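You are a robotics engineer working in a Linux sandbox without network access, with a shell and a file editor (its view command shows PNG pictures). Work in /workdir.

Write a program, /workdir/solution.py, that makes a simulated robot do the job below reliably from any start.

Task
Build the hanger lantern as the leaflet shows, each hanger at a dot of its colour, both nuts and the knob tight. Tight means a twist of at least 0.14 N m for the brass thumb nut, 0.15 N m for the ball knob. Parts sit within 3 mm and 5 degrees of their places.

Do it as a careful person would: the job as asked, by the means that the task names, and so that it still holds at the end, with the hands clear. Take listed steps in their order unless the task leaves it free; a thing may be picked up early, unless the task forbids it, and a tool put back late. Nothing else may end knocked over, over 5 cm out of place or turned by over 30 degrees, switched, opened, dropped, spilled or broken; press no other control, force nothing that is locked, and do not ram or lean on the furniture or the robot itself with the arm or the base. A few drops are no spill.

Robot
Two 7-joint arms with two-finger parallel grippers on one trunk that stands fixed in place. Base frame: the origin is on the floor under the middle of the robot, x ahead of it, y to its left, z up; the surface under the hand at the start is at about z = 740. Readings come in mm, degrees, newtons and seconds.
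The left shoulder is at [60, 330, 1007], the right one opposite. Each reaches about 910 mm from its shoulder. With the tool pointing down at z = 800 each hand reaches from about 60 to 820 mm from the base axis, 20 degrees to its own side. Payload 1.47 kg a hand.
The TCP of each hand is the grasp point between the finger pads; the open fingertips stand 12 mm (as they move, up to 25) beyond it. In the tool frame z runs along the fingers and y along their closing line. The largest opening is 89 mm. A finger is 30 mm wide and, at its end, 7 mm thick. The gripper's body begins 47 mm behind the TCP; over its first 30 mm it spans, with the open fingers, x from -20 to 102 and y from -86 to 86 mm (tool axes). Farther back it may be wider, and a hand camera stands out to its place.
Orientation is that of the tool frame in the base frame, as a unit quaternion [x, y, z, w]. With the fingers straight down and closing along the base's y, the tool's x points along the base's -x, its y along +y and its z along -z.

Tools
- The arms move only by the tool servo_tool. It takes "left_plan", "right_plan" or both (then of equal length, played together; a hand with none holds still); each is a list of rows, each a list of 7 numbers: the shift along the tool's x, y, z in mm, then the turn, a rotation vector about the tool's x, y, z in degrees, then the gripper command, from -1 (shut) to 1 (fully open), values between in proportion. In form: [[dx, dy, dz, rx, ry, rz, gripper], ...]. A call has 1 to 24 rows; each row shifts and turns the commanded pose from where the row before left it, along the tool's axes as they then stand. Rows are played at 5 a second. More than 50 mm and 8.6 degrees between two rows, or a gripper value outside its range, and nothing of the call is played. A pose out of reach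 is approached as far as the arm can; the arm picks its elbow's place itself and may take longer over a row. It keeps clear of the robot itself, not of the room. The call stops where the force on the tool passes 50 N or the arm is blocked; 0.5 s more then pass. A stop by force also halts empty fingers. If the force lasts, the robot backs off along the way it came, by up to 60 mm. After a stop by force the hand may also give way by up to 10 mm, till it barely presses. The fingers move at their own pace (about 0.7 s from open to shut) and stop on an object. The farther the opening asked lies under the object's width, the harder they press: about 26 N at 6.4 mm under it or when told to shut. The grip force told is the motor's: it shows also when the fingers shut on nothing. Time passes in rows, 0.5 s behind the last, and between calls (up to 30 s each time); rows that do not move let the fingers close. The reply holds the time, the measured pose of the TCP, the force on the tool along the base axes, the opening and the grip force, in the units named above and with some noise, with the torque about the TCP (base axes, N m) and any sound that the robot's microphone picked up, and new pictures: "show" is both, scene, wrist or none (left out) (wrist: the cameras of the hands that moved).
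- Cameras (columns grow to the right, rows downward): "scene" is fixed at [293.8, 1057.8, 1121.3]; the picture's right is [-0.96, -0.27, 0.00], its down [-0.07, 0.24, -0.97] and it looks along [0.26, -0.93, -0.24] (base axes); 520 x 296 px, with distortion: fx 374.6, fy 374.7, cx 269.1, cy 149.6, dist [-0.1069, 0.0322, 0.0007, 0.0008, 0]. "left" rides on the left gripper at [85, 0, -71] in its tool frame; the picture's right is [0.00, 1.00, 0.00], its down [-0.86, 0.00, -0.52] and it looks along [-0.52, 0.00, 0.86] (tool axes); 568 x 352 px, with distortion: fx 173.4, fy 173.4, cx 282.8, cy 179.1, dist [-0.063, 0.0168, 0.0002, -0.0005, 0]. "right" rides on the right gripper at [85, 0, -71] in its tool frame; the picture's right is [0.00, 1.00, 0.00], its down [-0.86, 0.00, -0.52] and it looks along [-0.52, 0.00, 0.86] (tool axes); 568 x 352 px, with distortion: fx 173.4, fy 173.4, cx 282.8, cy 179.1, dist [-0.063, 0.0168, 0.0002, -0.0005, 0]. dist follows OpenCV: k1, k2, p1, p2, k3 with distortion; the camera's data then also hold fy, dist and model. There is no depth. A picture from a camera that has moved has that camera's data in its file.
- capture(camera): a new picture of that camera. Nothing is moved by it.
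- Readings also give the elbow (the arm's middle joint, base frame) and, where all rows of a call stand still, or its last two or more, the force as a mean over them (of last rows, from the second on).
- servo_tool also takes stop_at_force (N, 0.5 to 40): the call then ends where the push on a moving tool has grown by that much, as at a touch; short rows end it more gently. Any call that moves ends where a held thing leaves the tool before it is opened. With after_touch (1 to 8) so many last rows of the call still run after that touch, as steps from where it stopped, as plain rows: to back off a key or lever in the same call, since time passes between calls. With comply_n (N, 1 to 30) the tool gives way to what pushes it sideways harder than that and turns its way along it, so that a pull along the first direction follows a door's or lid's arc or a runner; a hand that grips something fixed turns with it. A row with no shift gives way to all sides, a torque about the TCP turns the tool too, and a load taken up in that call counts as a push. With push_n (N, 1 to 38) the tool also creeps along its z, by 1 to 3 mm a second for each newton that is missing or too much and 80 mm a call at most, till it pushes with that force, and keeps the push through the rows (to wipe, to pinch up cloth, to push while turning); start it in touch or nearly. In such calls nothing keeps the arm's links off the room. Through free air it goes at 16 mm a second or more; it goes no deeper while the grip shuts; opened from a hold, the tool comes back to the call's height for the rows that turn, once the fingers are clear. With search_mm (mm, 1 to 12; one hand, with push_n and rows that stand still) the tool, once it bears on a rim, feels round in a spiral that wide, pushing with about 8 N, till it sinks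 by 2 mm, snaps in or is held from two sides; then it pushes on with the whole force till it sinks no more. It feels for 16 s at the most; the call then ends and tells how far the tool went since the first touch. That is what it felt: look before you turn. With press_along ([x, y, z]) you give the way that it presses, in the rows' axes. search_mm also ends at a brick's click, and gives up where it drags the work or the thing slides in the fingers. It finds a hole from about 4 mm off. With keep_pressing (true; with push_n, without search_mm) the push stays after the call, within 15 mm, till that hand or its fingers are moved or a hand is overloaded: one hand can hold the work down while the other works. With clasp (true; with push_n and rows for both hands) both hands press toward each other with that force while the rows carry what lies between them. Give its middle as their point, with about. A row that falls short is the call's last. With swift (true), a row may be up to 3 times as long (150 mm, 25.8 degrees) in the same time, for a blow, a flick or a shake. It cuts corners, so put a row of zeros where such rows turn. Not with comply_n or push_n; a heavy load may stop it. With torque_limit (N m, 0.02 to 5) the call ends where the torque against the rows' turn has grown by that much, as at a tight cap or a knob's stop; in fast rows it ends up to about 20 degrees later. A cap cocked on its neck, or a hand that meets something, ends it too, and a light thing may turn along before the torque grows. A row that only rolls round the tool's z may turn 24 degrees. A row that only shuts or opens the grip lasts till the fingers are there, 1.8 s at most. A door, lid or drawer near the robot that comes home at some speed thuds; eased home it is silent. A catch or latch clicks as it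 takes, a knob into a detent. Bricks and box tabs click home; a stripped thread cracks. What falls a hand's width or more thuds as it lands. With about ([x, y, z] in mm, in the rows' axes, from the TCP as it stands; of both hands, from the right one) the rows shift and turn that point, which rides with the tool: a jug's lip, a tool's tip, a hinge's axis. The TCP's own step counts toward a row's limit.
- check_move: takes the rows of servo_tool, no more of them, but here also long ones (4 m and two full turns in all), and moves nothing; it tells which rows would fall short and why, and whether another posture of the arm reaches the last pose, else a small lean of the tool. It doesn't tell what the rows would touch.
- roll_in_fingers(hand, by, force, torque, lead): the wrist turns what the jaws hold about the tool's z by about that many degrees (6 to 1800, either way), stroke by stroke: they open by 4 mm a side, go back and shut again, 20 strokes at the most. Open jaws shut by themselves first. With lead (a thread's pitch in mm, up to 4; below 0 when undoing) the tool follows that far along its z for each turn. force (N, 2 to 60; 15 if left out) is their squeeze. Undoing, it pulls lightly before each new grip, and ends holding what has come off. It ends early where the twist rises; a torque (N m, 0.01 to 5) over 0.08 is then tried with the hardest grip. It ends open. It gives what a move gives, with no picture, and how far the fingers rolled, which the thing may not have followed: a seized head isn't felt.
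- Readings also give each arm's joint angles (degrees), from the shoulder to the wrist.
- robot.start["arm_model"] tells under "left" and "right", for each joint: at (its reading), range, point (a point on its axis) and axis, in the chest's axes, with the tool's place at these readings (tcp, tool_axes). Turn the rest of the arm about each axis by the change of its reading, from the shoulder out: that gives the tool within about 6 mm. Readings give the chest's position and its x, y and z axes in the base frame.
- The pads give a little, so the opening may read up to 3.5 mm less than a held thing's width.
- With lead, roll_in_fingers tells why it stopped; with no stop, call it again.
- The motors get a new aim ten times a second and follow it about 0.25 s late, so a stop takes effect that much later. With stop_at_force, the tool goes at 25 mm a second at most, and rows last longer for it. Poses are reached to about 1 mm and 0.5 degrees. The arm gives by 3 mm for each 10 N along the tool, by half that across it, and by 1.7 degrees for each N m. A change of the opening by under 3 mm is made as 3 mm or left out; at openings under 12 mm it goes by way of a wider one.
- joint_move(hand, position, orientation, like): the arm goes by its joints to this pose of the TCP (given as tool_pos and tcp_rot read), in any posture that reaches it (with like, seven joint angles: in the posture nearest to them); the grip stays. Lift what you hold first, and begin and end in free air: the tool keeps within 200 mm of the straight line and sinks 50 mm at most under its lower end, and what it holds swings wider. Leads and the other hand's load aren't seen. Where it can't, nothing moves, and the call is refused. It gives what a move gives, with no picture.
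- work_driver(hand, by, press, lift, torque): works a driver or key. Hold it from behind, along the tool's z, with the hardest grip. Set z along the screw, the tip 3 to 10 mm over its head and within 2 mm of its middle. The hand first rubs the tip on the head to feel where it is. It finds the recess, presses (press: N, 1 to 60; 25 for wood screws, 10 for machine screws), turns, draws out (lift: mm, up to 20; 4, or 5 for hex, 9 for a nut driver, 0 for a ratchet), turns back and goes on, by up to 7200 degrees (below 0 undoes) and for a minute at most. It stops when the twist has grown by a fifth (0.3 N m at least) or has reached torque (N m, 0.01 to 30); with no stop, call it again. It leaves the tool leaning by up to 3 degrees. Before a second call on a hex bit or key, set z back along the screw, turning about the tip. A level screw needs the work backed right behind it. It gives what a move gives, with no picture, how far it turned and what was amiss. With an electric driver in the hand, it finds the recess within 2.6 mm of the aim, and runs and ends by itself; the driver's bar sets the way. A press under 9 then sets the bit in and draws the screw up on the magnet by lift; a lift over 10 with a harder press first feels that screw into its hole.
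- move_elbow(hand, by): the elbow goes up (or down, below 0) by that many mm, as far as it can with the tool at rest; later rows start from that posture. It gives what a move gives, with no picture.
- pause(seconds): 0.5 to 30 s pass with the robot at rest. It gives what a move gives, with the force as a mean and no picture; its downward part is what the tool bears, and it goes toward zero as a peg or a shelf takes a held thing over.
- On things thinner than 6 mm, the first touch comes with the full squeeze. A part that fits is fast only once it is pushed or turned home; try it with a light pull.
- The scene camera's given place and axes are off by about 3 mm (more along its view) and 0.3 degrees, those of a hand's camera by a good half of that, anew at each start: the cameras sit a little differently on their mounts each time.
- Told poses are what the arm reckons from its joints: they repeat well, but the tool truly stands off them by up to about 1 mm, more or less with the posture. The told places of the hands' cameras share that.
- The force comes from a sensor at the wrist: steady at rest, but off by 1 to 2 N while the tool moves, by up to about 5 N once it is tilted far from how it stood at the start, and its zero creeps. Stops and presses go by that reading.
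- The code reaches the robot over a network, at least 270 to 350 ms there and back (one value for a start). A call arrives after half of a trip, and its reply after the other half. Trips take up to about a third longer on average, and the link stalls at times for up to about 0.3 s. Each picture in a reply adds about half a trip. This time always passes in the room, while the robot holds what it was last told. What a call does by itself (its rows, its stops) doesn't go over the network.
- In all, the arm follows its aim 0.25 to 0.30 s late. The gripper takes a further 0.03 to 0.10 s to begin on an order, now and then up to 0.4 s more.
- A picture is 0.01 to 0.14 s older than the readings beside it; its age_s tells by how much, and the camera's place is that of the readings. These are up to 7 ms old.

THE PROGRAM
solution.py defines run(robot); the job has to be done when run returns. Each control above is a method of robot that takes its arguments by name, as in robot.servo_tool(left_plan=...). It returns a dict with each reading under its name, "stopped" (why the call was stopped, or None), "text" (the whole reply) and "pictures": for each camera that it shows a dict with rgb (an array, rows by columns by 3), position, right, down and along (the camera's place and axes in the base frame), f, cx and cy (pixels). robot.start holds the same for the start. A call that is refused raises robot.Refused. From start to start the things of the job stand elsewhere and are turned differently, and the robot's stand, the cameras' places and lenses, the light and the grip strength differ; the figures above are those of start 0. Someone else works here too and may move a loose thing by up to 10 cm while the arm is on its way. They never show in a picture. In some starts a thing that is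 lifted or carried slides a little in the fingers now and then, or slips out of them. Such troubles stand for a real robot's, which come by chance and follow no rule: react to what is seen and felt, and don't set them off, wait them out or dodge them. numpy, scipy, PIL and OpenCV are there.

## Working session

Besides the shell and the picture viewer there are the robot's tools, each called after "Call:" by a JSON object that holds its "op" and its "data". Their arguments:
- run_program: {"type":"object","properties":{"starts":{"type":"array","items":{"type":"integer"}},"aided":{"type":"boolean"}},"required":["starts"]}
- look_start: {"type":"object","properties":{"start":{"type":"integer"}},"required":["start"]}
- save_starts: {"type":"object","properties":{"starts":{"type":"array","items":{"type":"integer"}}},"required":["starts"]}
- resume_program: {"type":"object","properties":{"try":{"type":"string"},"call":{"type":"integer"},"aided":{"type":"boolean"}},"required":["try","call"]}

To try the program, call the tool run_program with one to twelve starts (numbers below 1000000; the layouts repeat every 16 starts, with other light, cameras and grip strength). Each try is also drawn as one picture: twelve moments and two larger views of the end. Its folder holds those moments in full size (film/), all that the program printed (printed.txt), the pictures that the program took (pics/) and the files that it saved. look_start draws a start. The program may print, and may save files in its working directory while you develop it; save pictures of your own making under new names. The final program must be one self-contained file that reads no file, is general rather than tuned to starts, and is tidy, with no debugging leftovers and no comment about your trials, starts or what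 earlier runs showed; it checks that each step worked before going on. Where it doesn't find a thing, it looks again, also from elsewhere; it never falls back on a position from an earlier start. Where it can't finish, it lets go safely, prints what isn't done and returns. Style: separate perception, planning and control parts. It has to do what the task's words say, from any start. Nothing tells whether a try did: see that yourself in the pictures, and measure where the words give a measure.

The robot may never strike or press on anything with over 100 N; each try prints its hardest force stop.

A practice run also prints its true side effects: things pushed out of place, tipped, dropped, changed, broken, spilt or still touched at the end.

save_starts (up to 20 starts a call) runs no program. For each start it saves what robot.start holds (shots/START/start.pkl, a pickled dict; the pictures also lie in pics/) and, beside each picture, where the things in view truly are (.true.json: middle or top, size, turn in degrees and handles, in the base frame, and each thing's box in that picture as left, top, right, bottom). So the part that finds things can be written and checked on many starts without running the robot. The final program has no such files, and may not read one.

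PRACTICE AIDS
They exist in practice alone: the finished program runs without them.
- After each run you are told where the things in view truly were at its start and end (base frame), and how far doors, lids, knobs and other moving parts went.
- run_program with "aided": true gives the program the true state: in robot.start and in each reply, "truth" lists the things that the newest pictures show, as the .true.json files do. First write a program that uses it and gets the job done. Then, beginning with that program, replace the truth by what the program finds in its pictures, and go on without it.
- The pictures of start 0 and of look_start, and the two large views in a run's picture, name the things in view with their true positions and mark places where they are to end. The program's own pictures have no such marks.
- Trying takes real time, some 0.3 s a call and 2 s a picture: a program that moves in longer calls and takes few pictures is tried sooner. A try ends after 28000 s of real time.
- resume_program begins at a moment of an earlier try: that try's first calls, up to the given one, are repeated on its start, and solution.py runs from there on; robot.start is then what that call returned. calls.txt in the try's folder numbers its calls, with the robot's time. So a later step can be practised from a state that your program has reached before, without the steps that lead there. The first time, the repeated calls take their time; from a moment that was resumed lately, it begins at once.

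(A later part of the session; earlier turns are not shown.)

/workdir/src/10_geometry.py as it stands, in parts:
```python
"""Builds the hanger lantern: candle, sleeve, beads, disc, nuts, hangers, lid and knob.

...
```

```bash
cd /workdir && cat src/70_job.py; cat exp/trace.py; cat exp/patch.py
```

```text
# ======================================================================================================
# The job
# ======================================================================================================

def rays_down(slope):
    """Lines of sight from all round that fall at this slope."""
    return [np.cos(np.radians(slope)) * heading(azimuth) - np.sin(np.radians(slope)) * Z for azimuth in range(0, 360, 45)]


class Scout:
    """Takes the cameras to where they can see, and keeps the bench up to date."""

    # Where to look down from, in the site's frame. The first ones of each list are always used.
    BASE_EYES = ((0, 40, 440), (-110, 130, 420), (90, 130, 400), (-60, -60, 420))
    PART_EYES = ((-170, 190, 311), (-170, 350, 311), (10, 350, 311), (10, 190, 311))
    RACK_EYES = ((-190, -300, 421), (-50, -260, 421))
    SWEEP = [(x, y, 215) for x, ys in ((-170, (150, 300, 450)), (-20, (450, 300, 170)), (130, (170, 320))) for y in ys]

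    def __init__(self, bench):
        self.bench = bench

    def look_down(self, hand, eye):
        """A view of what lies under this point of the site, from straight above or nearly so."""
        ground = self.bench.site @ flat(eye)
        for rays in ([-Z], rays_down(78), rays_down(64)):
            for plan in hand.planner.looks(ground, rays, eye[2], hand.posture, hand.gap)[:1]:
                hand.travel(plan.q)
                return [hand.look()]
        return []

    def look_round(self, hand, point, distance, slope=55, but=()):
        """Two views of a point, about a quarter turn apart."""
        views, rays = [], rays_down(slope) + rays_down(slope + 18)
        while len(views) < 2:
            plans = next(filter(None, (hand.planner.looks(point, some, farther * distance, hand.posture, hand.gap, but)
                                       for farther in (1, 1.35) for some in (rays[:len(rays) // 2], rays))), None)
            if not plans:
                break
            hand.travel(plans[0].q)
            views.append(hand.look())
            rays = [ray for ray in rays if abs(unit(flat(ray)) @ unit(flat(plans[0].aim))) < 0.5]
        return views

    def find_base(self, hand):
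        bench, views = self.bench, []
        for eye in self.BASE_EYES:
            views += self.look_down(hand, eye)
            for _, base in search(views, BASE_LOOK, bench.site.p, (220, 220)) if views else ():
                bench.site = bench.lantern = upright(base.p, wrap(base.yaw, 180))
                bench.unseen = [PARTS_AREA, RACKS_AREA]
                return views
        raise Trouble("the lantern's base is not to be seen")

    def calibrate(self, hand, views):
        """Sets the hand's camera right from views with open fingers and two more of the base. Gives them all."""
        hand.fingers(25.0)
        views = views + self.look_round(hand, self.bench.lantern @ (100 * Z), 290, 62, but=[BASE])
        hand.lens, base = calibrate(views, self.bench.lantern)
        views = [view.through(hand.lens) for view in views]
        if support(views[-2:], BASE, base) < LIKELY:
            raise Trouble(f"the {hand.side} camera does not show the base clearly")
        self.bench.lantern = upright(base.p, base.yaw)
        return views

    def survey_parts(self, hand):
        bench = self.bench
        views = self.calibrate(hand, self.find_base(hand))
        bench.site = bench.lantern
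        bench.dots = dict(zip(SOCKETS, dot_paints(views, bench.lantern)))
        hand.fingers(0.0)
        views = sum((self.look_down(hand, eye) for eye in self.PART_EYES), [])
        for kind in LOOSE_KINDS:
            self.note(views, kind, bench.site @ [-10, 250, 0], (250, 320))
        bench.unseen.remove(PARTS_AREA)

    def survey_racks(self, hand):
        bench = self.bench
        views = self.calibrate(hand, sum((self.look_down(hand, eye) for eye in self.RACK_EYES), []))
        for kind in HANGER_KINDS:
            self.note(views[:-2], kind, bench.site @ [-60, -310, 0], (170, 140))
        bench.racks = [RACK.at(hanger.pose) for hanger in bench.loose(*HANGER_KINDS)]
        if len(bench.racks) == len(SOCKETS):
            bench.unseen.remove(RACKS_AREA)

    def note(self, views, kind, middle, span):
        """Adds to the bench such parts of the kind as it lacks and the views show in this area."""
        bench = self.bench
        lacking = kind.count - len(bench.loose(kind) + bench.fitted(kind))
        middle = flat(middle) + bench.site.p[2] * Z
        others = [solid for solid in bench.things() if solid not in bench.racks]
        found = [Piece(kind, pose) for _, pose in search(views, kind.look, middle, span, lacking, others)] if lacking else []
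        bench.pieces += found
        return found

    def inspect(self, hand, piece, moves=2):
        """The piece as close views show it, where it was or nearby, or None."""
        bench, kind = self.bench, piece.kind
        hand.fingers(min(kind.width + OPEN_BY, 45.0))
        views = self.look_round(hand, piece.heart, 170 if kind.small else 230, but=[piece])
        bench.pieces.remove(piece)
        for span in (30, 140) if views else ():
            for seen in self.note(views, kind, piece.pose.p, span)[:1]:
                moved = np.linalg.norm(seen.heart - piece.heart) > 25
                return self.inspect(hand, seen, moves - 1) if moved and moves else seen
        return None

    def locate(self, hand, kind):
        """The nearest loose part of the kind. If none is where it was seen, the bench is swept for one."""
        bench, eyes = self.bench, list(self.SWEEP)
        while bench.loose(kind) or eyes:
            if not bench.loose(kind):
                eye = eyes.pop(0)
                self.note(self.look_down(hand, eye), kind, bench.site @ eye, 130)
                continue
            piece = min(bench.loose(kind), key=lambda piece: np.linalg.norm(piece.pose.p - bench.lantern.p))
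            piece = piece if kind in HANGER_KINDS else self.inspect(hand, piece)
            if piece:
                return piece
        raise Trouble(f"no {kind.name} is to be seen")

    def sight(self, hand, turns=(0,)):
        """Measures the lantern, and the part in the fingers, from where the hand is."""
        bench, view = self.bench, hand.look()
        if hand.piece:
            hand.hold = track_hold(view, hand.piece.kind, hand.hold, bench.things())
        bench.set_lantern(*track_lantern([view], bench, [solid.at(view.tool) for solid in hand.load], turns))
        return view

    def measure(self, views, piece):
        """A piece's pose near where it should be, or None if the views don't show it there."""
        look, others = piece.kind.look, self.bench.things([piece])
        doubt = (1.2, 1.2, 0.5, 0.01, 0.01, 0.01) if piece.kind.small else (1.5, 1.5, 1.0, *np.minimum(look.doubt[3:], 1.5))
        pose = fit(views, look.shape, piece.pose, doubt, others)
        return pose if likeness(views, look, pose, others) > 0.8 * LIKELY else None


class Job:
    """Builds the lantern part by part, in the leaflet's order."""

    TRIES = 4
    WORKPLACE = np.array([580.0, 40.0, 749.0])
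    STATION = -112.5                       # the side of the site from which hangers are set in
    HOPS = ((0, 0), (0, 0), (1.5, 0), (-1.5, 0), (0, 1.4), (0, -1.4), (3, 0), (-3, 0),
            (1.8, 1.8), (-1.8, -1.8), (1.8, -1.8), (-1.8, 1.8))
    SEATED = 3.3
    SNUG, SPARE = 0.07, 0.035              # N m: where tightening slows down, and how far past the limit it aims

    def __init__(self, robot):
        self.bench = Bench(upright(self.WORKPLACE))
        self.scout = Scout(self.bench)
        self.left, self.right = self.hands = [Hand(robot, side, self.bench) for side in ("left", "right")]

    def survey(self):
        self.scout.survey_parts(self.left)
        self.scout.survey_racks(self.use(self.right))

    def advance(self):
        """Does the next thing that is to do. Tells whether there was one."""
        for kind in LEAFLET_ORDER:
            slack = [piece for piece in self.bench.fitted(kind) if kind.torque and not piece.tight]
            if slack or len(self.bench.fitted(kind)) < kind.count:
                self.persist(*(self.tighten, slack[0]) if slack else (self.add, kind))
                return True
        return False

    def persist(self, step, subject):
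        for _ in range(self.TRIES - 1):
            try:
                return step(subject)
            except Slipped as slip:
                print(f"The {slip.args[0].kind.name} slipped out of the fingers; looking for it.")
                self.bench.pieces.append(slip.args[0])
            except Trouble as trouble:
                print(f"Trying again, as {trouble}.")
            self.empty_hands()
        return step(subject)

    def use(self, hand):
        """Clears the way for a hand by sending the other one home."""
        for other in self.hands:
            if other is not hand:
                self.park(other)
        return hand

    def park(self, hand):
        if np.linalg.norm(hand.pose.p - hand.planner.arm.pose(hand.planner.home).p) > 5:
            hand.travel(hand.planner.home)

    def add(self, kind):
        seat = self.present_dot(kind) if kind in HANGER_KINDS else self.bench.free_seats(kind)[0]
        hands = [self.right] if kind in HANGER_KINDS else self.hands
        piece = self.scout.locate(self.use(hands[0]), kind)
        hand, plan = first_plan((hand, [hand.planner.picking(piece, seat)]) for hand in hands)
        self.take(self.use(hand), piece, plan)
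        self.bring(hand, seat)
        self.confirm(hand, piece)

    def take(self, hand, piece, plan):
        kind, (frame, grip) = piece.kind, plan.aim
        hand.fingers(kind.width + OPEN_BY)
        hand.travel(plan.q)
        seen = self.scout.measure([hand.look()], piece)
        if not seen:
            raise Trouble(f"the {kind.name} is no longer where it was")
        frame, piece.pose = seen @ piece.pose.inv @ frame, seen
        hover, grasp = backed(frame @ grip, kind.clear), frame @ grip
        hand.go(hover)
        hand.creep(grasp)
        hand.fingers(0.0)
        if abs(hand.gap - kind.width) > 2.5:
            hand.fingers(kind.width + OPEN_BY)
            hand.go(hover, pace=10)
            raise Trouble(f"the fingers did not close on the {kind.name} as they should")
        self.bench.pieces.remove(piece)
        hand.piece, hand.hold = piece, grip.inv + (hand.pose.inv @ grasp.p) * [1, 0, 1]
        hand.go(grasp + LIFT * Z, pace=10)
        hand.hold = track_hold(hand.look(), kind, hand.hold, self.bench.things())

    def bring(self, hand, seat):
        """Carries the held part to its seat, lowers it in and leaves it there."""
        bench, piece, kind = self.bench, hand.piece, hand.piece.kind
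        _, plan = first_plan([(hand, hand.planner.placing(piece, hand.aim @ hand.hold, hand.hold, seat, hand.posture))])
        seat, twist, lead_in = plan.aim
        hand.go(*lead_in, plan.way[len(lead_in)]) if lead_in else hand.travel(plan.q)
        self.scout.sight(hand)
        for stop in kind.stops[1:]:
            hand.creep(stop_before(bench.place_of(kind, seat), hand.hold, stop))
            self.scout.sight(hand)
        self.lower(hand, seat)
        if twist:
            hand.go(hand.aim - 0.7 * Z)
            hand.play(hand.screw_steps(hand.aim, twist, (hand.aim @ hand.hold).p, 0.0))
        piece.seat, piece.pose = seat, bench.place_of(kind, seat) + kind.rest * Z
        self.let_go(hand)

    def lower(self, hand, seat):
        """Lowers the held part into its seat. Where it lands beside its guide, it is lifted and tried a little aside.

        A threaded part is first set on the thread's tip on purpose: that is the level under which it has to sink.
        """
        kind = hand.piece.kind
        gauge = [(0, 4.8)] if kind.torque else []
        for hop in (*gauge, *self.HOPS[bool(gauge):]):
            place = self.bench.place_of(kind, seat)
            over, under = (stop_before(place, hand.hold, (*hop, up)) for up in (kind.entry + 4, kind.rest - 6))
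            hand.go(over, pace=3)
            height = self.sink(hand, place, under)
            if hop not in gauge and height < (kind.entry - 1.3 if kind.torque else self.SEATED):
                return
            if abs(height - kind.entry) < 5:
                hand.hold = hand.hold + (kind.entry - height) * hand.pose.R[2]
            hand.go(over, pace=5)
            self.scout.sight(hand)
        raise Trouble(f"the {kind.name} does not go into its seat")

    def sink(self, hand, place, under):
        """Goes down as far as the held part will, shaking it where it catches. Gives its height over its place."""
        kind = hand.piece.kind
        for shake in (0.8, 1.3, 1.8, None):
            hand.feel(under)
            height = (place.inv @ (hand.pose @ hand.hold).p)[2]
            if not shake or kind.torque or not self.SEATED <= height < kind.entry - 2.5:
                return height
            pressed = hand.aim - 0.8 * Z
            hand.go(*[(pressed + shake * heading(60 * i)).turned(rot(Z, shake * np.sin(2.1 * i)), place.p)
                      for i in range(12)], pressed)

    def let_go(self, hand):
        piece, kind, hand.piece = hand.piece, hand.piece.kind, None
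        self.bench.pieces.append(piece)
        aside = hand.aim + kind.shy * hand.aim.R[:, 1]
        hand.play([(aside, kind.width + kind.release)] * 3)
        hand.go(backed(aside, kind.clear), pace=10)

    def confirm(self, hand, piece):
        """Checks by picture that a part that was just left sits where it should."""
        kind = piece.kind
        for looks in (lambda: [self.scout.sight(hand)],
                      lambda: self.scout.look_round(hand, piece.heart, 200, but=self.bench.pieces)):
            views = looks()
            piece.pose = self.bench.place_of(kind, piece.seat) + kind.rest * (not piece.tight) * Z
            seen = self.scout.measure(views, piece)
            if seen and np.linalg.norm(seen.p - piece.pose.p) < 2.8 and (piece.pose.inv @ seen).tilt < 4:
                return
        piece.seat, piece.tight, piece.pose = None, False, seen or piece.pose
        raise Trouble(f"the {kind.name} is not in its place")

    def tighten(self, piece):
        """Screws a nut or the knob down stroke by stroke, till the wrist feels enough torque."""
        kind = piece.kind
        hand, plan = first_plan((hand, hand.planner.screwing(piece, tilt, angle, hand.posture))
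                                for tilt in (0, 4, 8, 12, 18) for angle in (120, 96, 72) for hand in self.hands)
        side, tilt, angle = plan.aim
        opened = kind.width + kind.release
        self.use(hand).fingers(opened)
        hand.travel(plan.q)
        self.scout.sight(hand)
        axis = piece.pose.p
        hand.creep(upright(axis) @ kind.grip(side, tilt))
        start, twist, slips = hand.aim, 0.0, 0
        hand.play([(start, opened)] * 2)
        zero = hand.twist_about(axis)
        for _ in range(int(12 * 360 / angle)):
            steps = hand.screw_steps(start, angle, axis, 0.0)
            back = [(pose, opened) for pose in [start] + [pose for pose, _ in steps]][::-1]
            lead_in = (back if hand.opening == 0 else []) + [(start, 0.0)]
            parts = np.array_split(np.arange(len(steps)), 5 if twist > self.SNUG else 1)
            twist = 0.0
            for part in parts:
                hand.play(lead_in + [steps[i] for i in part] + [(steps[part[-1]][0], 0.0)] * 2)
                lead_in, twist = [], max(twist, hand.twist_about(axis) - zero)
            if abs(hand.gap - kind.width) > 2.5:
                break
            slips += twist > kind.torque
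            if twist > kind.torque + self.SPARE or slips > 4:
                piece.tight = True
                break
        hand.fingers(opened)
        hand.go(backed(hand.aim, kind.clear), pace=10)
        self.confirm(hand, piece)
        if not piece.tight:
            raise Trouble(f"the {kind.name} does not get tight")

    def present_dot(self, kind):
        """Turns a free dot of the hanger's colour to the station, and gives its seat.

        The yellow ones are brought round one way and the teal ones the other, which ends about where it began.
        """
        bench, sense = self.bench, 1 if kind is YELLOWS else -1
        yaws = {seat: bench.site.yaw + self.STATION - seat.yaw for seat in bench.free_seats(kind)}
        seat = min(yaws, key=lambda seat: (sense * (yaws[seat] - bench.lantern.yaw) + 30) % 360)
        self.turn_lantern(yaws[seat], 5.0)
        return seat

    def turn_lantern(self, yaw, tolerance=2.0):
        """Turns the lantern in its jig, with open fingers that push on the two nuts."""
        bench = self.bench
        for _ in range(self.TRIES):
            angle = np.clip(wrap(yaw - bench.lantern.yaw), -100, 100)
            if abs(angle) < tolerance:
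                return
            hand, plan = first_plan((hand, hand.planner.turning(angle, tilt, hand.posture))
                                    for tilt in (0, 1.5, 3, 4.5) for hand in self.hands[::-1])
            self.use(hand).fingers(SPANNER_GAP)
            hand.travel(plan.q)
            planned = bench.lantern
            self.scout.sight(hand)
            above, down, *turning, eased, clear = (pose + bench.lantern.p - planned.p for pose in plan.way)
            hand.go(above)
            hand.creep(down)
            hand.go(*turning, eased)
            hand.go(clear, pace=10)
            bench.set_lantern(upright(bench.lantern.p, bench.lantern.yaw + angle), bench.play)
            self.scout.sight(hand, turns=(0, -4, 4, -8, 8))
        raise Trouble("the lantern does not turn as it should")

    def empty_hands(self):
        """Puts what a hand holds back where it was taken."""
        for hand in self.hands:
            if hand.piece:
                raise Trouble("put back is missing")

    def finish(self):
        self.turn_lantern(self.bench.site.yaw)
        for hand in self.hands:
            self.park(hand)

    def undone(self):
        lacking = [f"{kind.count - len(self.bench.fitted(kind))} x {kind.name} not fitted" for kind in LEAFLET_ORDER
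                   if len(self.bench.fitted(kind)) < kind.count]
        return lacking + [f"{piece.kind.name} not tight" for piece in self.bench.fitted(NUTS, KNOBS) if not piece.tight]


def run(robot):
    job = Job(robot)
    try:
        job.survey()
        while job.advance():
            pass
        job.finish()
        print("The lantern is built.")
    except Trouble as trouble:
        print(f"Stopped, as {trouble}. Not done: {', '.join(job.undone()) or 'the last check'}.")


# ---------------------------------------------------------------- dev wrapper
import sys, pickle, time, traceback, os
np.set_printoptions(precision=1, suppress=True, linewidth=220)
G = globals()
def names():
    d = {id(v): k for k, v in G.items() if isinstance(v, (type, Kind, Look, Shape, Solid)) and not k.startswith('_')}
    d.update({id(s): ('SOCKETS', i) for i, s in enumerate(SOCKETS)})
    return d
class Proxy:
    def __init__(s, robot): s.r, s.n, s.t, s.start, s.Refused, s.truth, s.last = robot, 0, 0, robot.start, robot.Refused, [], None
    def __getattr__(s, k):
        def f(**kw):
            try: r = getattr(s.r, k)(**kw)
            except s.Refused as e:
                print('  REFUSED', k, str(e)[:300]); raise
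            s.n += 1; s.t = r.get('t', s.t); s.truth = r.get('truth', s.truth)
            if k != 'capture':
                s.last = r
                ex = [l for l in r['text'].split('\n') if not l.startswith(('t:', 'left_', 'right_', 'chest', 'left joints', 'right joints')) and "row's line" not in l and not l.startswith('truth')]
                if ex: print('  TEXT', s.n, *[e[:220] for e in ex])
            return r
        return f
class Pk(pickle.Pickler):
    def persistent_id(s, o): return 'ROBOT' if isinstance(o, Proxy) else s.nm.get(id(o))
class Un(pickle.Unpickler):
    def persistent_load(s, k): return RB if k == 'ROBOT' else G[k[0]][k[1]] if isinstance(k, tuple) else G[k]
def save(job, name):
    with open(name, 'wb') as f:
        p = Pk(f); p.nm = names(); p.dump((RB.n, job))
def ps(p): return f'{p.p} y{p.yaw:.1f} t{p.tilt:.1f}' if p else None
def at(): return f'#{RB.n} {RB.t:.0f}s'
def tell(*nm, near=None):
    for t in RB.truth:
        if any(n in t['name'] for n in nm) and (near is None or np.linalg.norm(np.array(t['centre'][:2]) - near[:2]) < 60):
            print('       truth', t['name'], t['centre'], t['yaw'], t['tilt'], t['foot_top_z'])
def hook(owner, name, after=None, before=None):
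    f = G[name] if owner is None else getattr(owner, name)
    def g(*a, **k):
        b = before(*a, **k) if before else None
        t = time.process_time(); r = f(*a, **k)
        if after: after(r, b, time.process_time() - t, *a, **k)
        return r
    if owner is None: G[name] = g
    else: setattr(owner, name, g)
def hs(h): return f'{h.side[0]} p{h.pose.p} e{h.pose.p - h.aim.p} F{h.force} Tz{h.torque[2]:.2f} gap{h.gap}'
hook(Hand, '_swing', lambda r, b, t, h, q, *a: print('  ', at(), 'jm', hs(h), 'q', h.q.round().astype(int).tolist()))
hook(Hand, 'play', lambda r, b, t, h, st, force=None: print('  ', at(), f'{"TOUCH" if r else "play"}{len(st)}', hs(h)))
hook(Hand, 'look', lambda r, b, t, h: print('  ', at(), 'look', h.side, 'off', r.tool.p - b.p), lambda h: h.aim)
def d_hold(r, b, t, view, kind, hold, others):
    print('     hold', r.p, 'd', (r.p - hold.p).round(1), 'rot', rotvec(r.R @ hold.R.T), f'sup {support([view], kind.shape, view.tool @ r, others):.2f} world', ps(view.tool @ r))
    tell(kind.name, near=(view.tool @ r).p)
hook(None, 'track_hold', d_hold)
def d_lant(r, b, t, views, bench, held=(), turns=(0,)):
    print('     lantern', ps(r[0]), 'top', r[0] @ (240 * Z), 'play', r[1].p[:2], f'{r[1].yaw:.1f} sup {support(views, BASE, r[0], bench.things([BASE]) + list(held)):.2f}',
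          *[f'{support(views, p.kind.shape, r[0] @ r[1] @ p.seat, bench.things([p]) + list(held)):.2f}' for p in bench.fitted(DISCS, LIDS)])
    if len(turns) > 1: tell('base')
hook(None, 'track_lantern', d_lant)
hook(None, 'dot_paints', lambda r, *a: print('  DOTS', r[:2]))
hook(None, 'calibrate', lambda r, b, t, *a: print('  CAL', r[0].seat.p, rotvec(r[0].seat.R).round(2).tolist(), ps(r[1])))
hook(None, 'search', lambda r, b, t, views, look, middle, span, count=1, others=(): print('  SEARCH', look.paint, len(views), middle, span, f'{t:.1f}s', *[f'\n      {s:.2f} {ps(p)}' for s, p in r]))
def d_meas(r, b, t, s, views, piece):
    print('     measure', piece.kind.name, ps(r), 'd', r and r.p - piece.pose.p, f'like {likeness(views, piece.kind.look, r or piece.pose, s.bench.things([piece])):.2f}'); tell(piece.kind.name, near=piece.pose.p)
hook(Scout, 'measure', d_meas)
def desc(t): return f'az{azimuth_of(np.cross(Z, t.R[:, 1])):.0f} l{np.degrees(np.arctan2(t.R[2, 0], -t.R[2, 2])):.0f}'
hook(None, 'first_plan', lambda r, b, t, o: print('  PLAN', r[0].side, desc(r[1].way[1]), f'c{r[1].cost:.0f}', r[1].q.round().astype(int).tolist(), f'{t:.1f}s'))
hook(Job, 'sink', lambda r, b, t, *a: print(f'     HEIGHT {r:.1f}'))
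hook(Hand, 'twist_about', lambda r, b, t, *a: print(f'     twist {r:.3f}'))
for nm in ('add', 'tighten', 'turn_lantern', 'take', 'bring', 'lower', 'confirm'):
    hook(Job, nm, before=lambda j, *a, nm=nm: print('==' if nm in ('add', 'tighten') else ' -', at(), nm, *[x.name if isinstance(x, Kind) else x.kind.name if isinstance(x, Piece) else round(x) for x in a if isinstance(x, (Kind, Piece, float))]))
real_run, real_advance, real_survey, real_init = run, Job.advance, Job.survey, Job.__init__
def advance(job):
    save(job, f'ck_{RB.n}.pkl')
    if STOP and STOP(job): raise Trouble('dev stop')
    return real_advance(job)
Job.advance = advance
def run(robot):
    global RB
    RB = Proxy(robot); out = sys.stdout; sys.stdout = open('log.txt', 'w', buffering=1); t0 = time.time()
    if RESUME.endswith('pkl'):
        print('START KEYS', list(robot.start)[:4], robot.start.get('t'))
        n, old = Un(open(RESUME, 'rb')).load(); RB.n = n
        def init(job, robot):
            job.__dict__.update(old.__dict__)
            for h in job.hands:
                if f'{h.side}_tool_pos' in robot.start: h._read(robot.start)
        Job.__init__, Job.survey = init, lambda job: None
    try: real_run(RB)
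    except Exception: print(traceback.format_exc())
    print('END', at(), f'real {time.time() - t0:.0f}')
    sys.stdout = out
    print(*[l[:200] for l in open('log.txt').read().split('\n') if l[:1] not in ' =' or l.startswith('  File')][-8:], sep='\n')
def advance(job):
    L,R=job.hands;b=job.bench;nut=b.fitted(NUTS)[0]
    def raw(h,rows,**k):
        r=RB.servo_tool(**{h.side+'_plan':rows},**k);h._read(r);return r
    def rows(deg,gap,n,dz=0): return [[0,0,dz/n,0,0,deg/n,gap/44.5-1]]*n
    def tr():
        RB.capture(camera='left');return [(t['name'][:8],t['yaw'],t['centre']) for t in RB.truth if 'base' in t['name'] or 'disc' in t['name'] or ('nut' in t['name'] and t['centre'][2]>900)]
    raw(L,rows(0,26,1));L.aim=L.pose;L.opening=26
    L.go(upright([566,-42.1,979.9])@NUTS.grip(-30,0));start=L.aim
    R.planner.stay(R.planner.home,89);L.planner.stay(L.posture,26)
    R.fingers(0.);pl=R.planner.pressing(R.posture);print([(desc(p.way[1]),round(p.cost)) for p in pl[:8]])
    R.travel(pl[0].q);R.creep(pl[0].way[1]);R.feel(R.aim-14*Z)
    r=raw(R,rows(0,0,8),push_n=15,keep_pressing=True,press_along=(-R.pose.R[2]).tolist());print('press',hs(R),tr())
    def stroke(lim,n=5,deg=120):
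        raw(L,rows(0,0,1));t0=L.torque[2]
        r=raw(L,rows(deg,0,n),**({'torque_limit':lim} if lim else {}));R._read(r)
        print('stroke',lim,n,deg,'STOP' if r['stopped'] else '-',f'turned {wrap(start.yaw-L.pose.yaw):.0f} t0 {t0}',hs(L),'Rf',R.force,r['left_finger_force'],tr())
        a=wrap(start.yaw-L.pose.yaw) if r['stopped'] else deg
        raw(L,rows(0,26,1)+rows(-a,26,5));L.aim=L.pose;L.go(start)
    for i in range(7): stroke(0.12)
    for lim in (.15,.15,.18,.18,.21,.21,.25): stroke(lim,n=15)
    for lim in (.15,.18,.21,.25): stroke(lim)
    raw(L,rows(0,0,1));o=[]
    for i in range(12): raw(L,rows(4,0,1));o.append(float(L.torque[2]))
    print('static',o,tr())
    raw(L,rows(0,26,1)+rows(0,0,1));o=[]
    for i in range(12): raw(L,rows(-4,0,1));o.append(float(L.torque[2]))
    print('undo',o,tr())
    raise Trouble('dev stop')
Job.advance=advance
```

```bash
cd /workdir && ls runs | tail -8; grep -E "stroke|static|undo|press" runs/020_start0/log.txt | sed 's/  */ /g; s/hanger lantern//g' | cut -c1-330
```

```text
014_start0
015_start0
016_start0
016_start1
017_start0
018_start0
019_start0
020_start0
press r p[513.7 59.3 805.1] e[0.6 0.9 0. ] F[-1.6 -4.5 15.1] Tz-0.16 gap0.0 [('slotted ', -90.0, [567.0, 5.0, 1004.0]), ('brass th', 66.0, [567.0, -42.0, 986.0])]
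stroke 0.12 5 120 - turned 120 t0 0.0 l p[ 566.3 -41.9 1007.5] e[0.3 0.3 0.6] F[ 0.3 0. -0.1] Tz0.03 gap19.7 Rf [-1.4 -4.4 15.1] 25.7 [('slotted ', -90.0, [567.0, 5.0, 1004.0]), ('brass th', -53.0, [567.0, -42.0, 986.0])]
stroke 0.12 5 120 STOP turned 23 t0 0.0 l p[ 566. -42.3 1007. ] e[ 0. -0.1 0.1] F[-0.3 0.8 -0.3] Tz-0.07 gap20.0 Rf [-0.9 -4.1 14.7] 25.0 [('slotted ', -91.0, [567.0, 5.0, 1004.0]), ('brass th', -69.0, [567.0, -41.0, 986.0])]
stroke 0.12 5 120 STOP turned 12 t0 -0.02 l p[ 566.3 -42. 1007.1] e[0.3 0.2 0.2] F[-0.7 0. -0.1] Tz-0.02 gap19.7 Rf [-0.8 -4. 14.9] 26.0 [('slotted ', -90.0, [567.0, 5.0, 1004.0]), ('brass th', -57.0, [567.0, -41.0, 986.0])]
stroke 0.12 5 120 STOP turned 27 t0 0.01 l p[ 566.1 -42. 1006.9] e[0. 0.1 0. ] F[ 0.5 -0.2 -0.1] Tz-0.13 gap20.0 Rf [-0.1 -3.5 14.4] 26.1 [('slotted ', -91.0, [567.0, 5.0, 1004.0]), ('brass th', -74.0, [567.0, -41.0, 986.0])]
stroke 0.12 5 120 STOP turned 12 t0 -0.02 l p[ 565.7 -41.4 1006.7] e[-0.3 0.8 -0.2] F[-1.2 0.4 -0.2] Tz-0.04 gap19.7 Rf [ 0.3 -3.2 14.1] 25.8 [('slotted ', -91.0, [567.0, 5.0, 1004.0]), ('brass th', -57.0, [567.0, -41.0, 986.0])]
stroke 0.12 5 120 STOP turned 18 t0 0.0 l p[ 565.8 -41.9 1006.6] e[-0.2 0.3 -0.3] F[ 1.6 -0.6 -0.2] Tz-0.07 gap19.7 Rf [ 0.2 -3.1 14.2] 26.0 [('slotted ', -91.0, [567.0, 5.0, 1004.0]), ('brass th', -63.0, [567.0, -41.0, 986.0])]
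stroke 0.12 5 120 STOP turned 7 t0 -0.01 l p[ 566. -41.5 1007.2] e[-0.1 0.7 0.3] F[ 0.2 0.3 -0.1] Tz-0.05 gap19.7 Rf [ 0.5 -3.1 14.3] 25.8 [('slotted ', -91.0, [567.0, 5.0, 1004.0]), ('brass th', -69.0, [567.0, -41.0, 986.0])]
stroke 0.15 15 120 STOP turned 11 t0 -0.01 l p[ 566.1 -41.6 1006.9] e[ 0.1 0.6 -0. ] F[1.1 0.7 0. ] Tz-0.09 gap20.0 Rf [ 0.5 -3.3 14.3] 25.9 [('slotted ', -91.0, [567.0, 5.0, 1004.0]), ('brass th', -70.0, [567.0, -41.0, 986.0])]
stroke 0.15 15 120 STOP turned 32 t0 0.0 l p[ 566.5 -41.9 1007.5] e[0.5 0.3 0.6] F[ 1.8 0.4 -0.3] Tz-0.07 gap19.7 Rf [ 0.7 -2.8 13.9] 25.5 [('slotted ', -91.0, [567.0, 5.0, 1004.0]), ('brass th', -72.0, [567.0, -41.0, 986.0])]
stroke 0.18 15 120 - turned 120 t0 0.02 l p[ 565.4 -42.3 1007.1] e[-0.6 -0.2 0.2] F[ 0.1 -0.5 -0.3] Tz0.11 gap19.7 Rf [-0.1 -3.6 16. ] 26.3 [('slotted ', -91.0, [568.0, 5.0, 1004.0]), ('brass th', -73.0, [567.0, -41.0, 986.0])]
stroke 0.18 15 120 STOP turned 82 t0 0.0 l p[ 565.9 -43.2 1007.3] e[-0.1 -1.1 0.4] F[ 0.5 -0.2 -0.2] Tz-0.03 gap20.0 Rf [ 0.8 -3. 13.8] 25.7 [('slotted ', -91.0, [568.0, 5.0, 1004.0]), ('brass th', -74.0, [567.0, -41.0, 986.0])]
stroke 0.21 15 120 - turned 120 t0 0.0 l p[ 566.2 -42.1 1006.8] e[ 0.2 0. -0.1] F[ 0. -0.1 -0.7] Tz0.12 gap19.7 Rf [ 0.6 -3. 14.1] 25.5 [('slotted ', -91.0, [568.0, 5.0, 1004.0]), ('brass th', -74.0, [567.0, -41.0, 986.0])]
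stroke 0.21 15 120 - turned 120 t0 0.01 l p[ 564.9 -42.7 1007.2] e[-1.1 -0.5 0.3] F[-0.4 -0.6 -0.7] Tz0.07 gap19.7 Rf [ 0. -3.6 15.7] 25.5 [('slotted ', -91.0, [568.0, 5.0, 1004.0]), ('brass th', -75.0, [567.0, -41.0, 986.0])]
stroke 0.25 15 120 - turned 120 t0 0.02 l p[ 565.2 -42.5 1007.1] e[-0.7 -0.3 0.2] F[ 0.2 -2. -0.3] Tz0.07 gap19.7 Rf [ 0.1 -3.3 15.9] 26.2 [('slotted ', -91.0, [568.0, 5.0, 1004.0]), ('brass th', -75.0, [567.0, -41.0, 986.0])]
stroke 0.15 5 120 STOP turned 18 t0 0.0 l p[ 566.1 -41. 1006.7] e[ 0.1 1.2 -0.2] F[ 1.2 0.1 -0.7] Tz-0.06 gap19.7 Rf [ 0.5 -3.2 15.5] 25.7 [('slotted ', -91.0, [568.0, 5.0, 1004.0]), ('brass th', -64.0, [568.0, -41.0, 986.0])]
stroke 0.18 5 120 STOP turned 36 t0 0.01 l p[ 566.9 -41.8 1007. ] e[0.9 0.4 0.1] F[ 2.2 -0.5 -0.4] Tz-0.06 gap19.7 Rf [ 0.2 -3.1 15.7] 25.6 [('slotted ', -91.0, [568.0, 6.0, 1004.0]), ('brass th', -74.0, [568.0, -41.0, 986.0])]
stroke 0.21 5 120 - turned 120 t0 0.01 l p[ 564.9 -42.7 1007.4] e[-1.1 -0.5 0.5] F[-2.1 0.1 1.3] Tz0.03 gap19.7 Rf [ 2.1 -2.6 14.5] 25.7 [('slotted ', -91.0, [569.0, 5.0, 1004.0]), ('brass th', -75.0, [568.0, -41.0, 986.0])]
stroke 0.25 5 120 - turned 120 t0 0.0 l p[ 566. -42.1 1006.8] e[-0. 0.1 -0.1] F[ 0.8 -1.3 -0.6] Tz0.05 gap19.7 Rf [ 2. -2.7 14.9] 26.4 [('slotted ', -91.0, [569.0, 6.0, 1004.0]), ('brass th', -75.0, [568.0, -41.0, 986.0])]
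static [0.08, 0.06, 0.07, 0.12, 0.12, 0.09, 0.09, 0.11, 0.16, 0.13, 0.1, 0.07] [('slotted ', -91.0, [568.0, 6.0, 1004.0]), ('brass th', -76.0, [568.0, -41.0, 986.0])]
undo [-0.08, -0.06, -0.07, -0.08, -0.09, -0.11, -0.09, -0.1, -0.1, -0.16, -0.13, -0.1] [('slotted ', -90.0, [568.0, 6.0, 1004.0]), ('brass th', -74.0, [568.0, -41.0, 986.0])]
```

```bash
cd /workdir && grep TEXT runs/020_start0/log.txt | cut -c1-420 | awk '!s[substr($0,12,40)]++' | head; grep -i -m3 torque runs/020_start0/calls.txt | cut -c1-300; cat t10.py | head -70; cat data.py
```

```text
  TEXT 204 stopped in row 3 (left hand): the torque grew by the amount asked; the commanded pose is now the measured one
  TEXT 209 stopped in row 2 (left hand): the torque grew by the amount asked; the commanded pose is now the measured one
  TEXT 239 stopped in row 6 (left hand): the torque grew by the amount asked; the commanded pose is now the measured one
  TEXT 249 stopped in row 12 (left hand): the torque grew by the amount asked; the commanded pose is now the measured one
from dev import *
assert np.allclose(MOUNT.R,MOUNT0.R)
def world(s):
    S=upright(V(*base(s),749));b=Bench(S);b.unseen=[]
    K={'candle':CANDLES,'sleeve':SLEEVES,'bead':BEADS,'disc':DISCS,'lid':LIDS,'nut':NUTS,'yellow':YELLOWS,'teal':TEALS}
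    vs=survey_views(s) if s in STARTS else None
    if vs:
        for k in LOOSE_KINDS: b.pieces+=[Piece(k,p) for _,p in search(vs,k.look,S.p+[-10,250,0],(250,320),k.count,b.things())]
    if vs: b.pieces=[p for p in b.pieces if p.kind is not BEADS]
    for t in truth(s):
        k=next((v for n,v in K.items() if n in t['name']),None)
        if k in HANGER_KINDS:
            p=upright(V(t['centre'][0]-39.5,t['centre'][1],753));b.pieces.append(Piece(k,p));b.racks.append(RACK.at(p))
        elif k is BEADS and t['tilt']>30: b.pieces.append(Piece(k,lying(0,10.5,8)+V(*t['centre'][:2],740)))
        elif k and (not vs or k is BEADS): b.pieces.append(Piece(k,upright(V(*t['centre'][:2],t['foot_top_z'][0]),t['yaw']+90)))
    if not vs: b.pieces.append(Piece(KNOBS,upright(S.p+[17,172,0])))
    return b
def seat(kind,i):
    if kind in (BEADS,NUTS): return upright(V(0,POST_PLACES[i],POST_TOP if kind is BEADS else DISC_SEAT+DISC_TOP))
    return upright({CANDLES:16,SLEEVES:22,DISCS:222,LIDS:244,KNOBS:278}[kind]*Z)
def desc(t): return f'az{azimuth_of(np.cross(Z,t.R[:,1])):.0f} l{np.degrees(np.arctan2(t.R[2,0],-t.R[2,2])):.0f}'
def main(s):
    st=pickle.load(open(f'shots/{s}/start.pkl','rb'));b=world(s)
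    P={h:Planner(Kinematics(st,h),b) for h in ('left','right')};Q={h:P[h].home for h in P};L,R=P['left'],P['right']
    print('=====',s,base(s))
    def to(h,q,op,load=[]):
        try: n=len(P[h].route(Q[h],q,op,load))
        except Trouble: n='NOROUTE'
        Q[h]=q;return n
    def end(h,way,i=-1): Q[h]=P[h].arm.inverse(way[i].p,way[i].R,min(P[h].arm.postures(way[i].p,way[i].R)[0],key=lambda q:np.abs(q-Q[h])[:6].sum()))[0]
    def do(h,pc,se):
        t=time.time();k=pc.kind;line=f'{k.name:7.7}'
        if k not in HANGER_KINDS:
            rays=[np.cos(np.radians(55))*heading(a)-np.sin(np.radians(55))*Z for a in range(0,360,45)]
            for j in range(2):
                o=P[h].looks(pc.heart,rays,170 if k in (BEADS,NUTS,KNOBS) else 230,Q[h],40,[pc])
                if not o: line+=' NOLOOK';break
                line+=f' {to(h,o[0].q,40)}';rays=[r for r in rays if abs(unit(flat(r))@unit(flat(o[0].aim)))<.5]
        pk=P[h].picking(pc,se)
        if not pk:
            h='right';pk=P[h].picking(pc,se);line+=' RIGHT'
        if not pk: print(line,'FAIL');pc.seat=se;b.set_lantern(b.lantern,b.play);return
        fr,g=pk.aim;line+=f' pick {desc(pk.way[1])} c{pk.cost:.0f} r{to(h,pk.q,k.width+15)}';end(h,pk.way)
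        b.pieces.remove(pc);pl=P[h].placing(pc,fr+LIFT*Z,g.inv,se,Q[h])[0]
        line+=f' place {desc(pl.way[-2])} c{pl.cost:.0f} q{pl.q[3]:.0f},{pl.q[4]:.0f},{pl.q[5]:.0f} r{to(h,pl.q,k.width,[x.at(g.inv) for x in k.shape.solids])}';end(h,pl.way)
        pc.seat=se;b.pieces.append(pc);b.set_lantern(b.lantern,b.play)
        if k.torque:
            for tilt,ang,hh in [(t,a,x) for t in (0,4,8,12,18) for a in (120,96,72) for x in P]:
                o=P[hh].screwing(pc,tilt,ang,Q[hh])
                if o: line+=f' screw {hh} {o[0].aim} c{o[0].cost:.0f}';break
            else: line+=' NOSCREW'
            if k is KNOBS:
                oh='right' if hh=='left' else 'left';o=P[oh].steadying(P[oh].home);Q[oh]=P[oh].home
                line+=f' steady {desc(o[0].way[1])} c{o[0].cost:.0f} r{to(oh,o[0].q,25)}' if o else ' NOSTEADY'
        print(line,flush=True)
    for k in (CANDLES,SLEEVES,BEADS,DISCS,NUTS):
        for i in range(k.count): do('left',b.loose(k)[0],seat(k,i))
    print('home',to('left',L.home,40))
    for k,yaws in ((YELLOWS,(45,135,225,315)),(TEALS,(270,180,90,0))):
        for y in yaws:
            a=wrap(y-b.lantern.yaw)
            for tilt,h in [(t,x) for t in (0,1.5,3,4.5) for x in ('right','left')]:
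                o=P[h].turning(a,tilt,Q[h])
                if o: print(f' turn {a:.0f} {h} l{tilt} c{o[0].cost:.0f} r{to(h,o[0].q,74)}',end=' ');end(h,o[0].way);break
            else: print(' NOTURN',end=' ')
            if h=='left': to(h,L.home,74)
            b.set_lantern(upright(b.lantern.p,y),b.play);stn=-112.5-y
            do('right',min(b.loose(k),key=lambda p:np.linalg.norm(p.pose.p-b.lantern.p)),upright(HANGER_RADIUS*heading(stn)+4*Z,stn))
    print('home',to('right',R.home,40))
    for k in (LIDS,KNOBS): do('left',b.loose(k)[0],seat(k,0))
import glob,json
STARTS=(1,2,4,5,6,7,8,10,11,13,14,15)
def truth(s):
    T={}
    for f in glob.glob(f'/workdir/shots/{s}/pics/*.true.json'):
        for t in json.load(open(f))['things']: T[(t['name'],tuple(t['centre']))]=t
    return list(T.values())
def lefts(s): return sorted(glob.glob(f'/workdir/runs/012_start{s}/pics/*_left.png'))
def rights(s): return sorted(glob.glob(f'/workdir/runs/012_start{s}/pics/*_right.png'))
def base(s):
    h=[t['centre'] for t in truth(s) if 'hanger' in t['name']]
    return min(c[0] for c in h)+114,max(c[1] for c in h)+224
```

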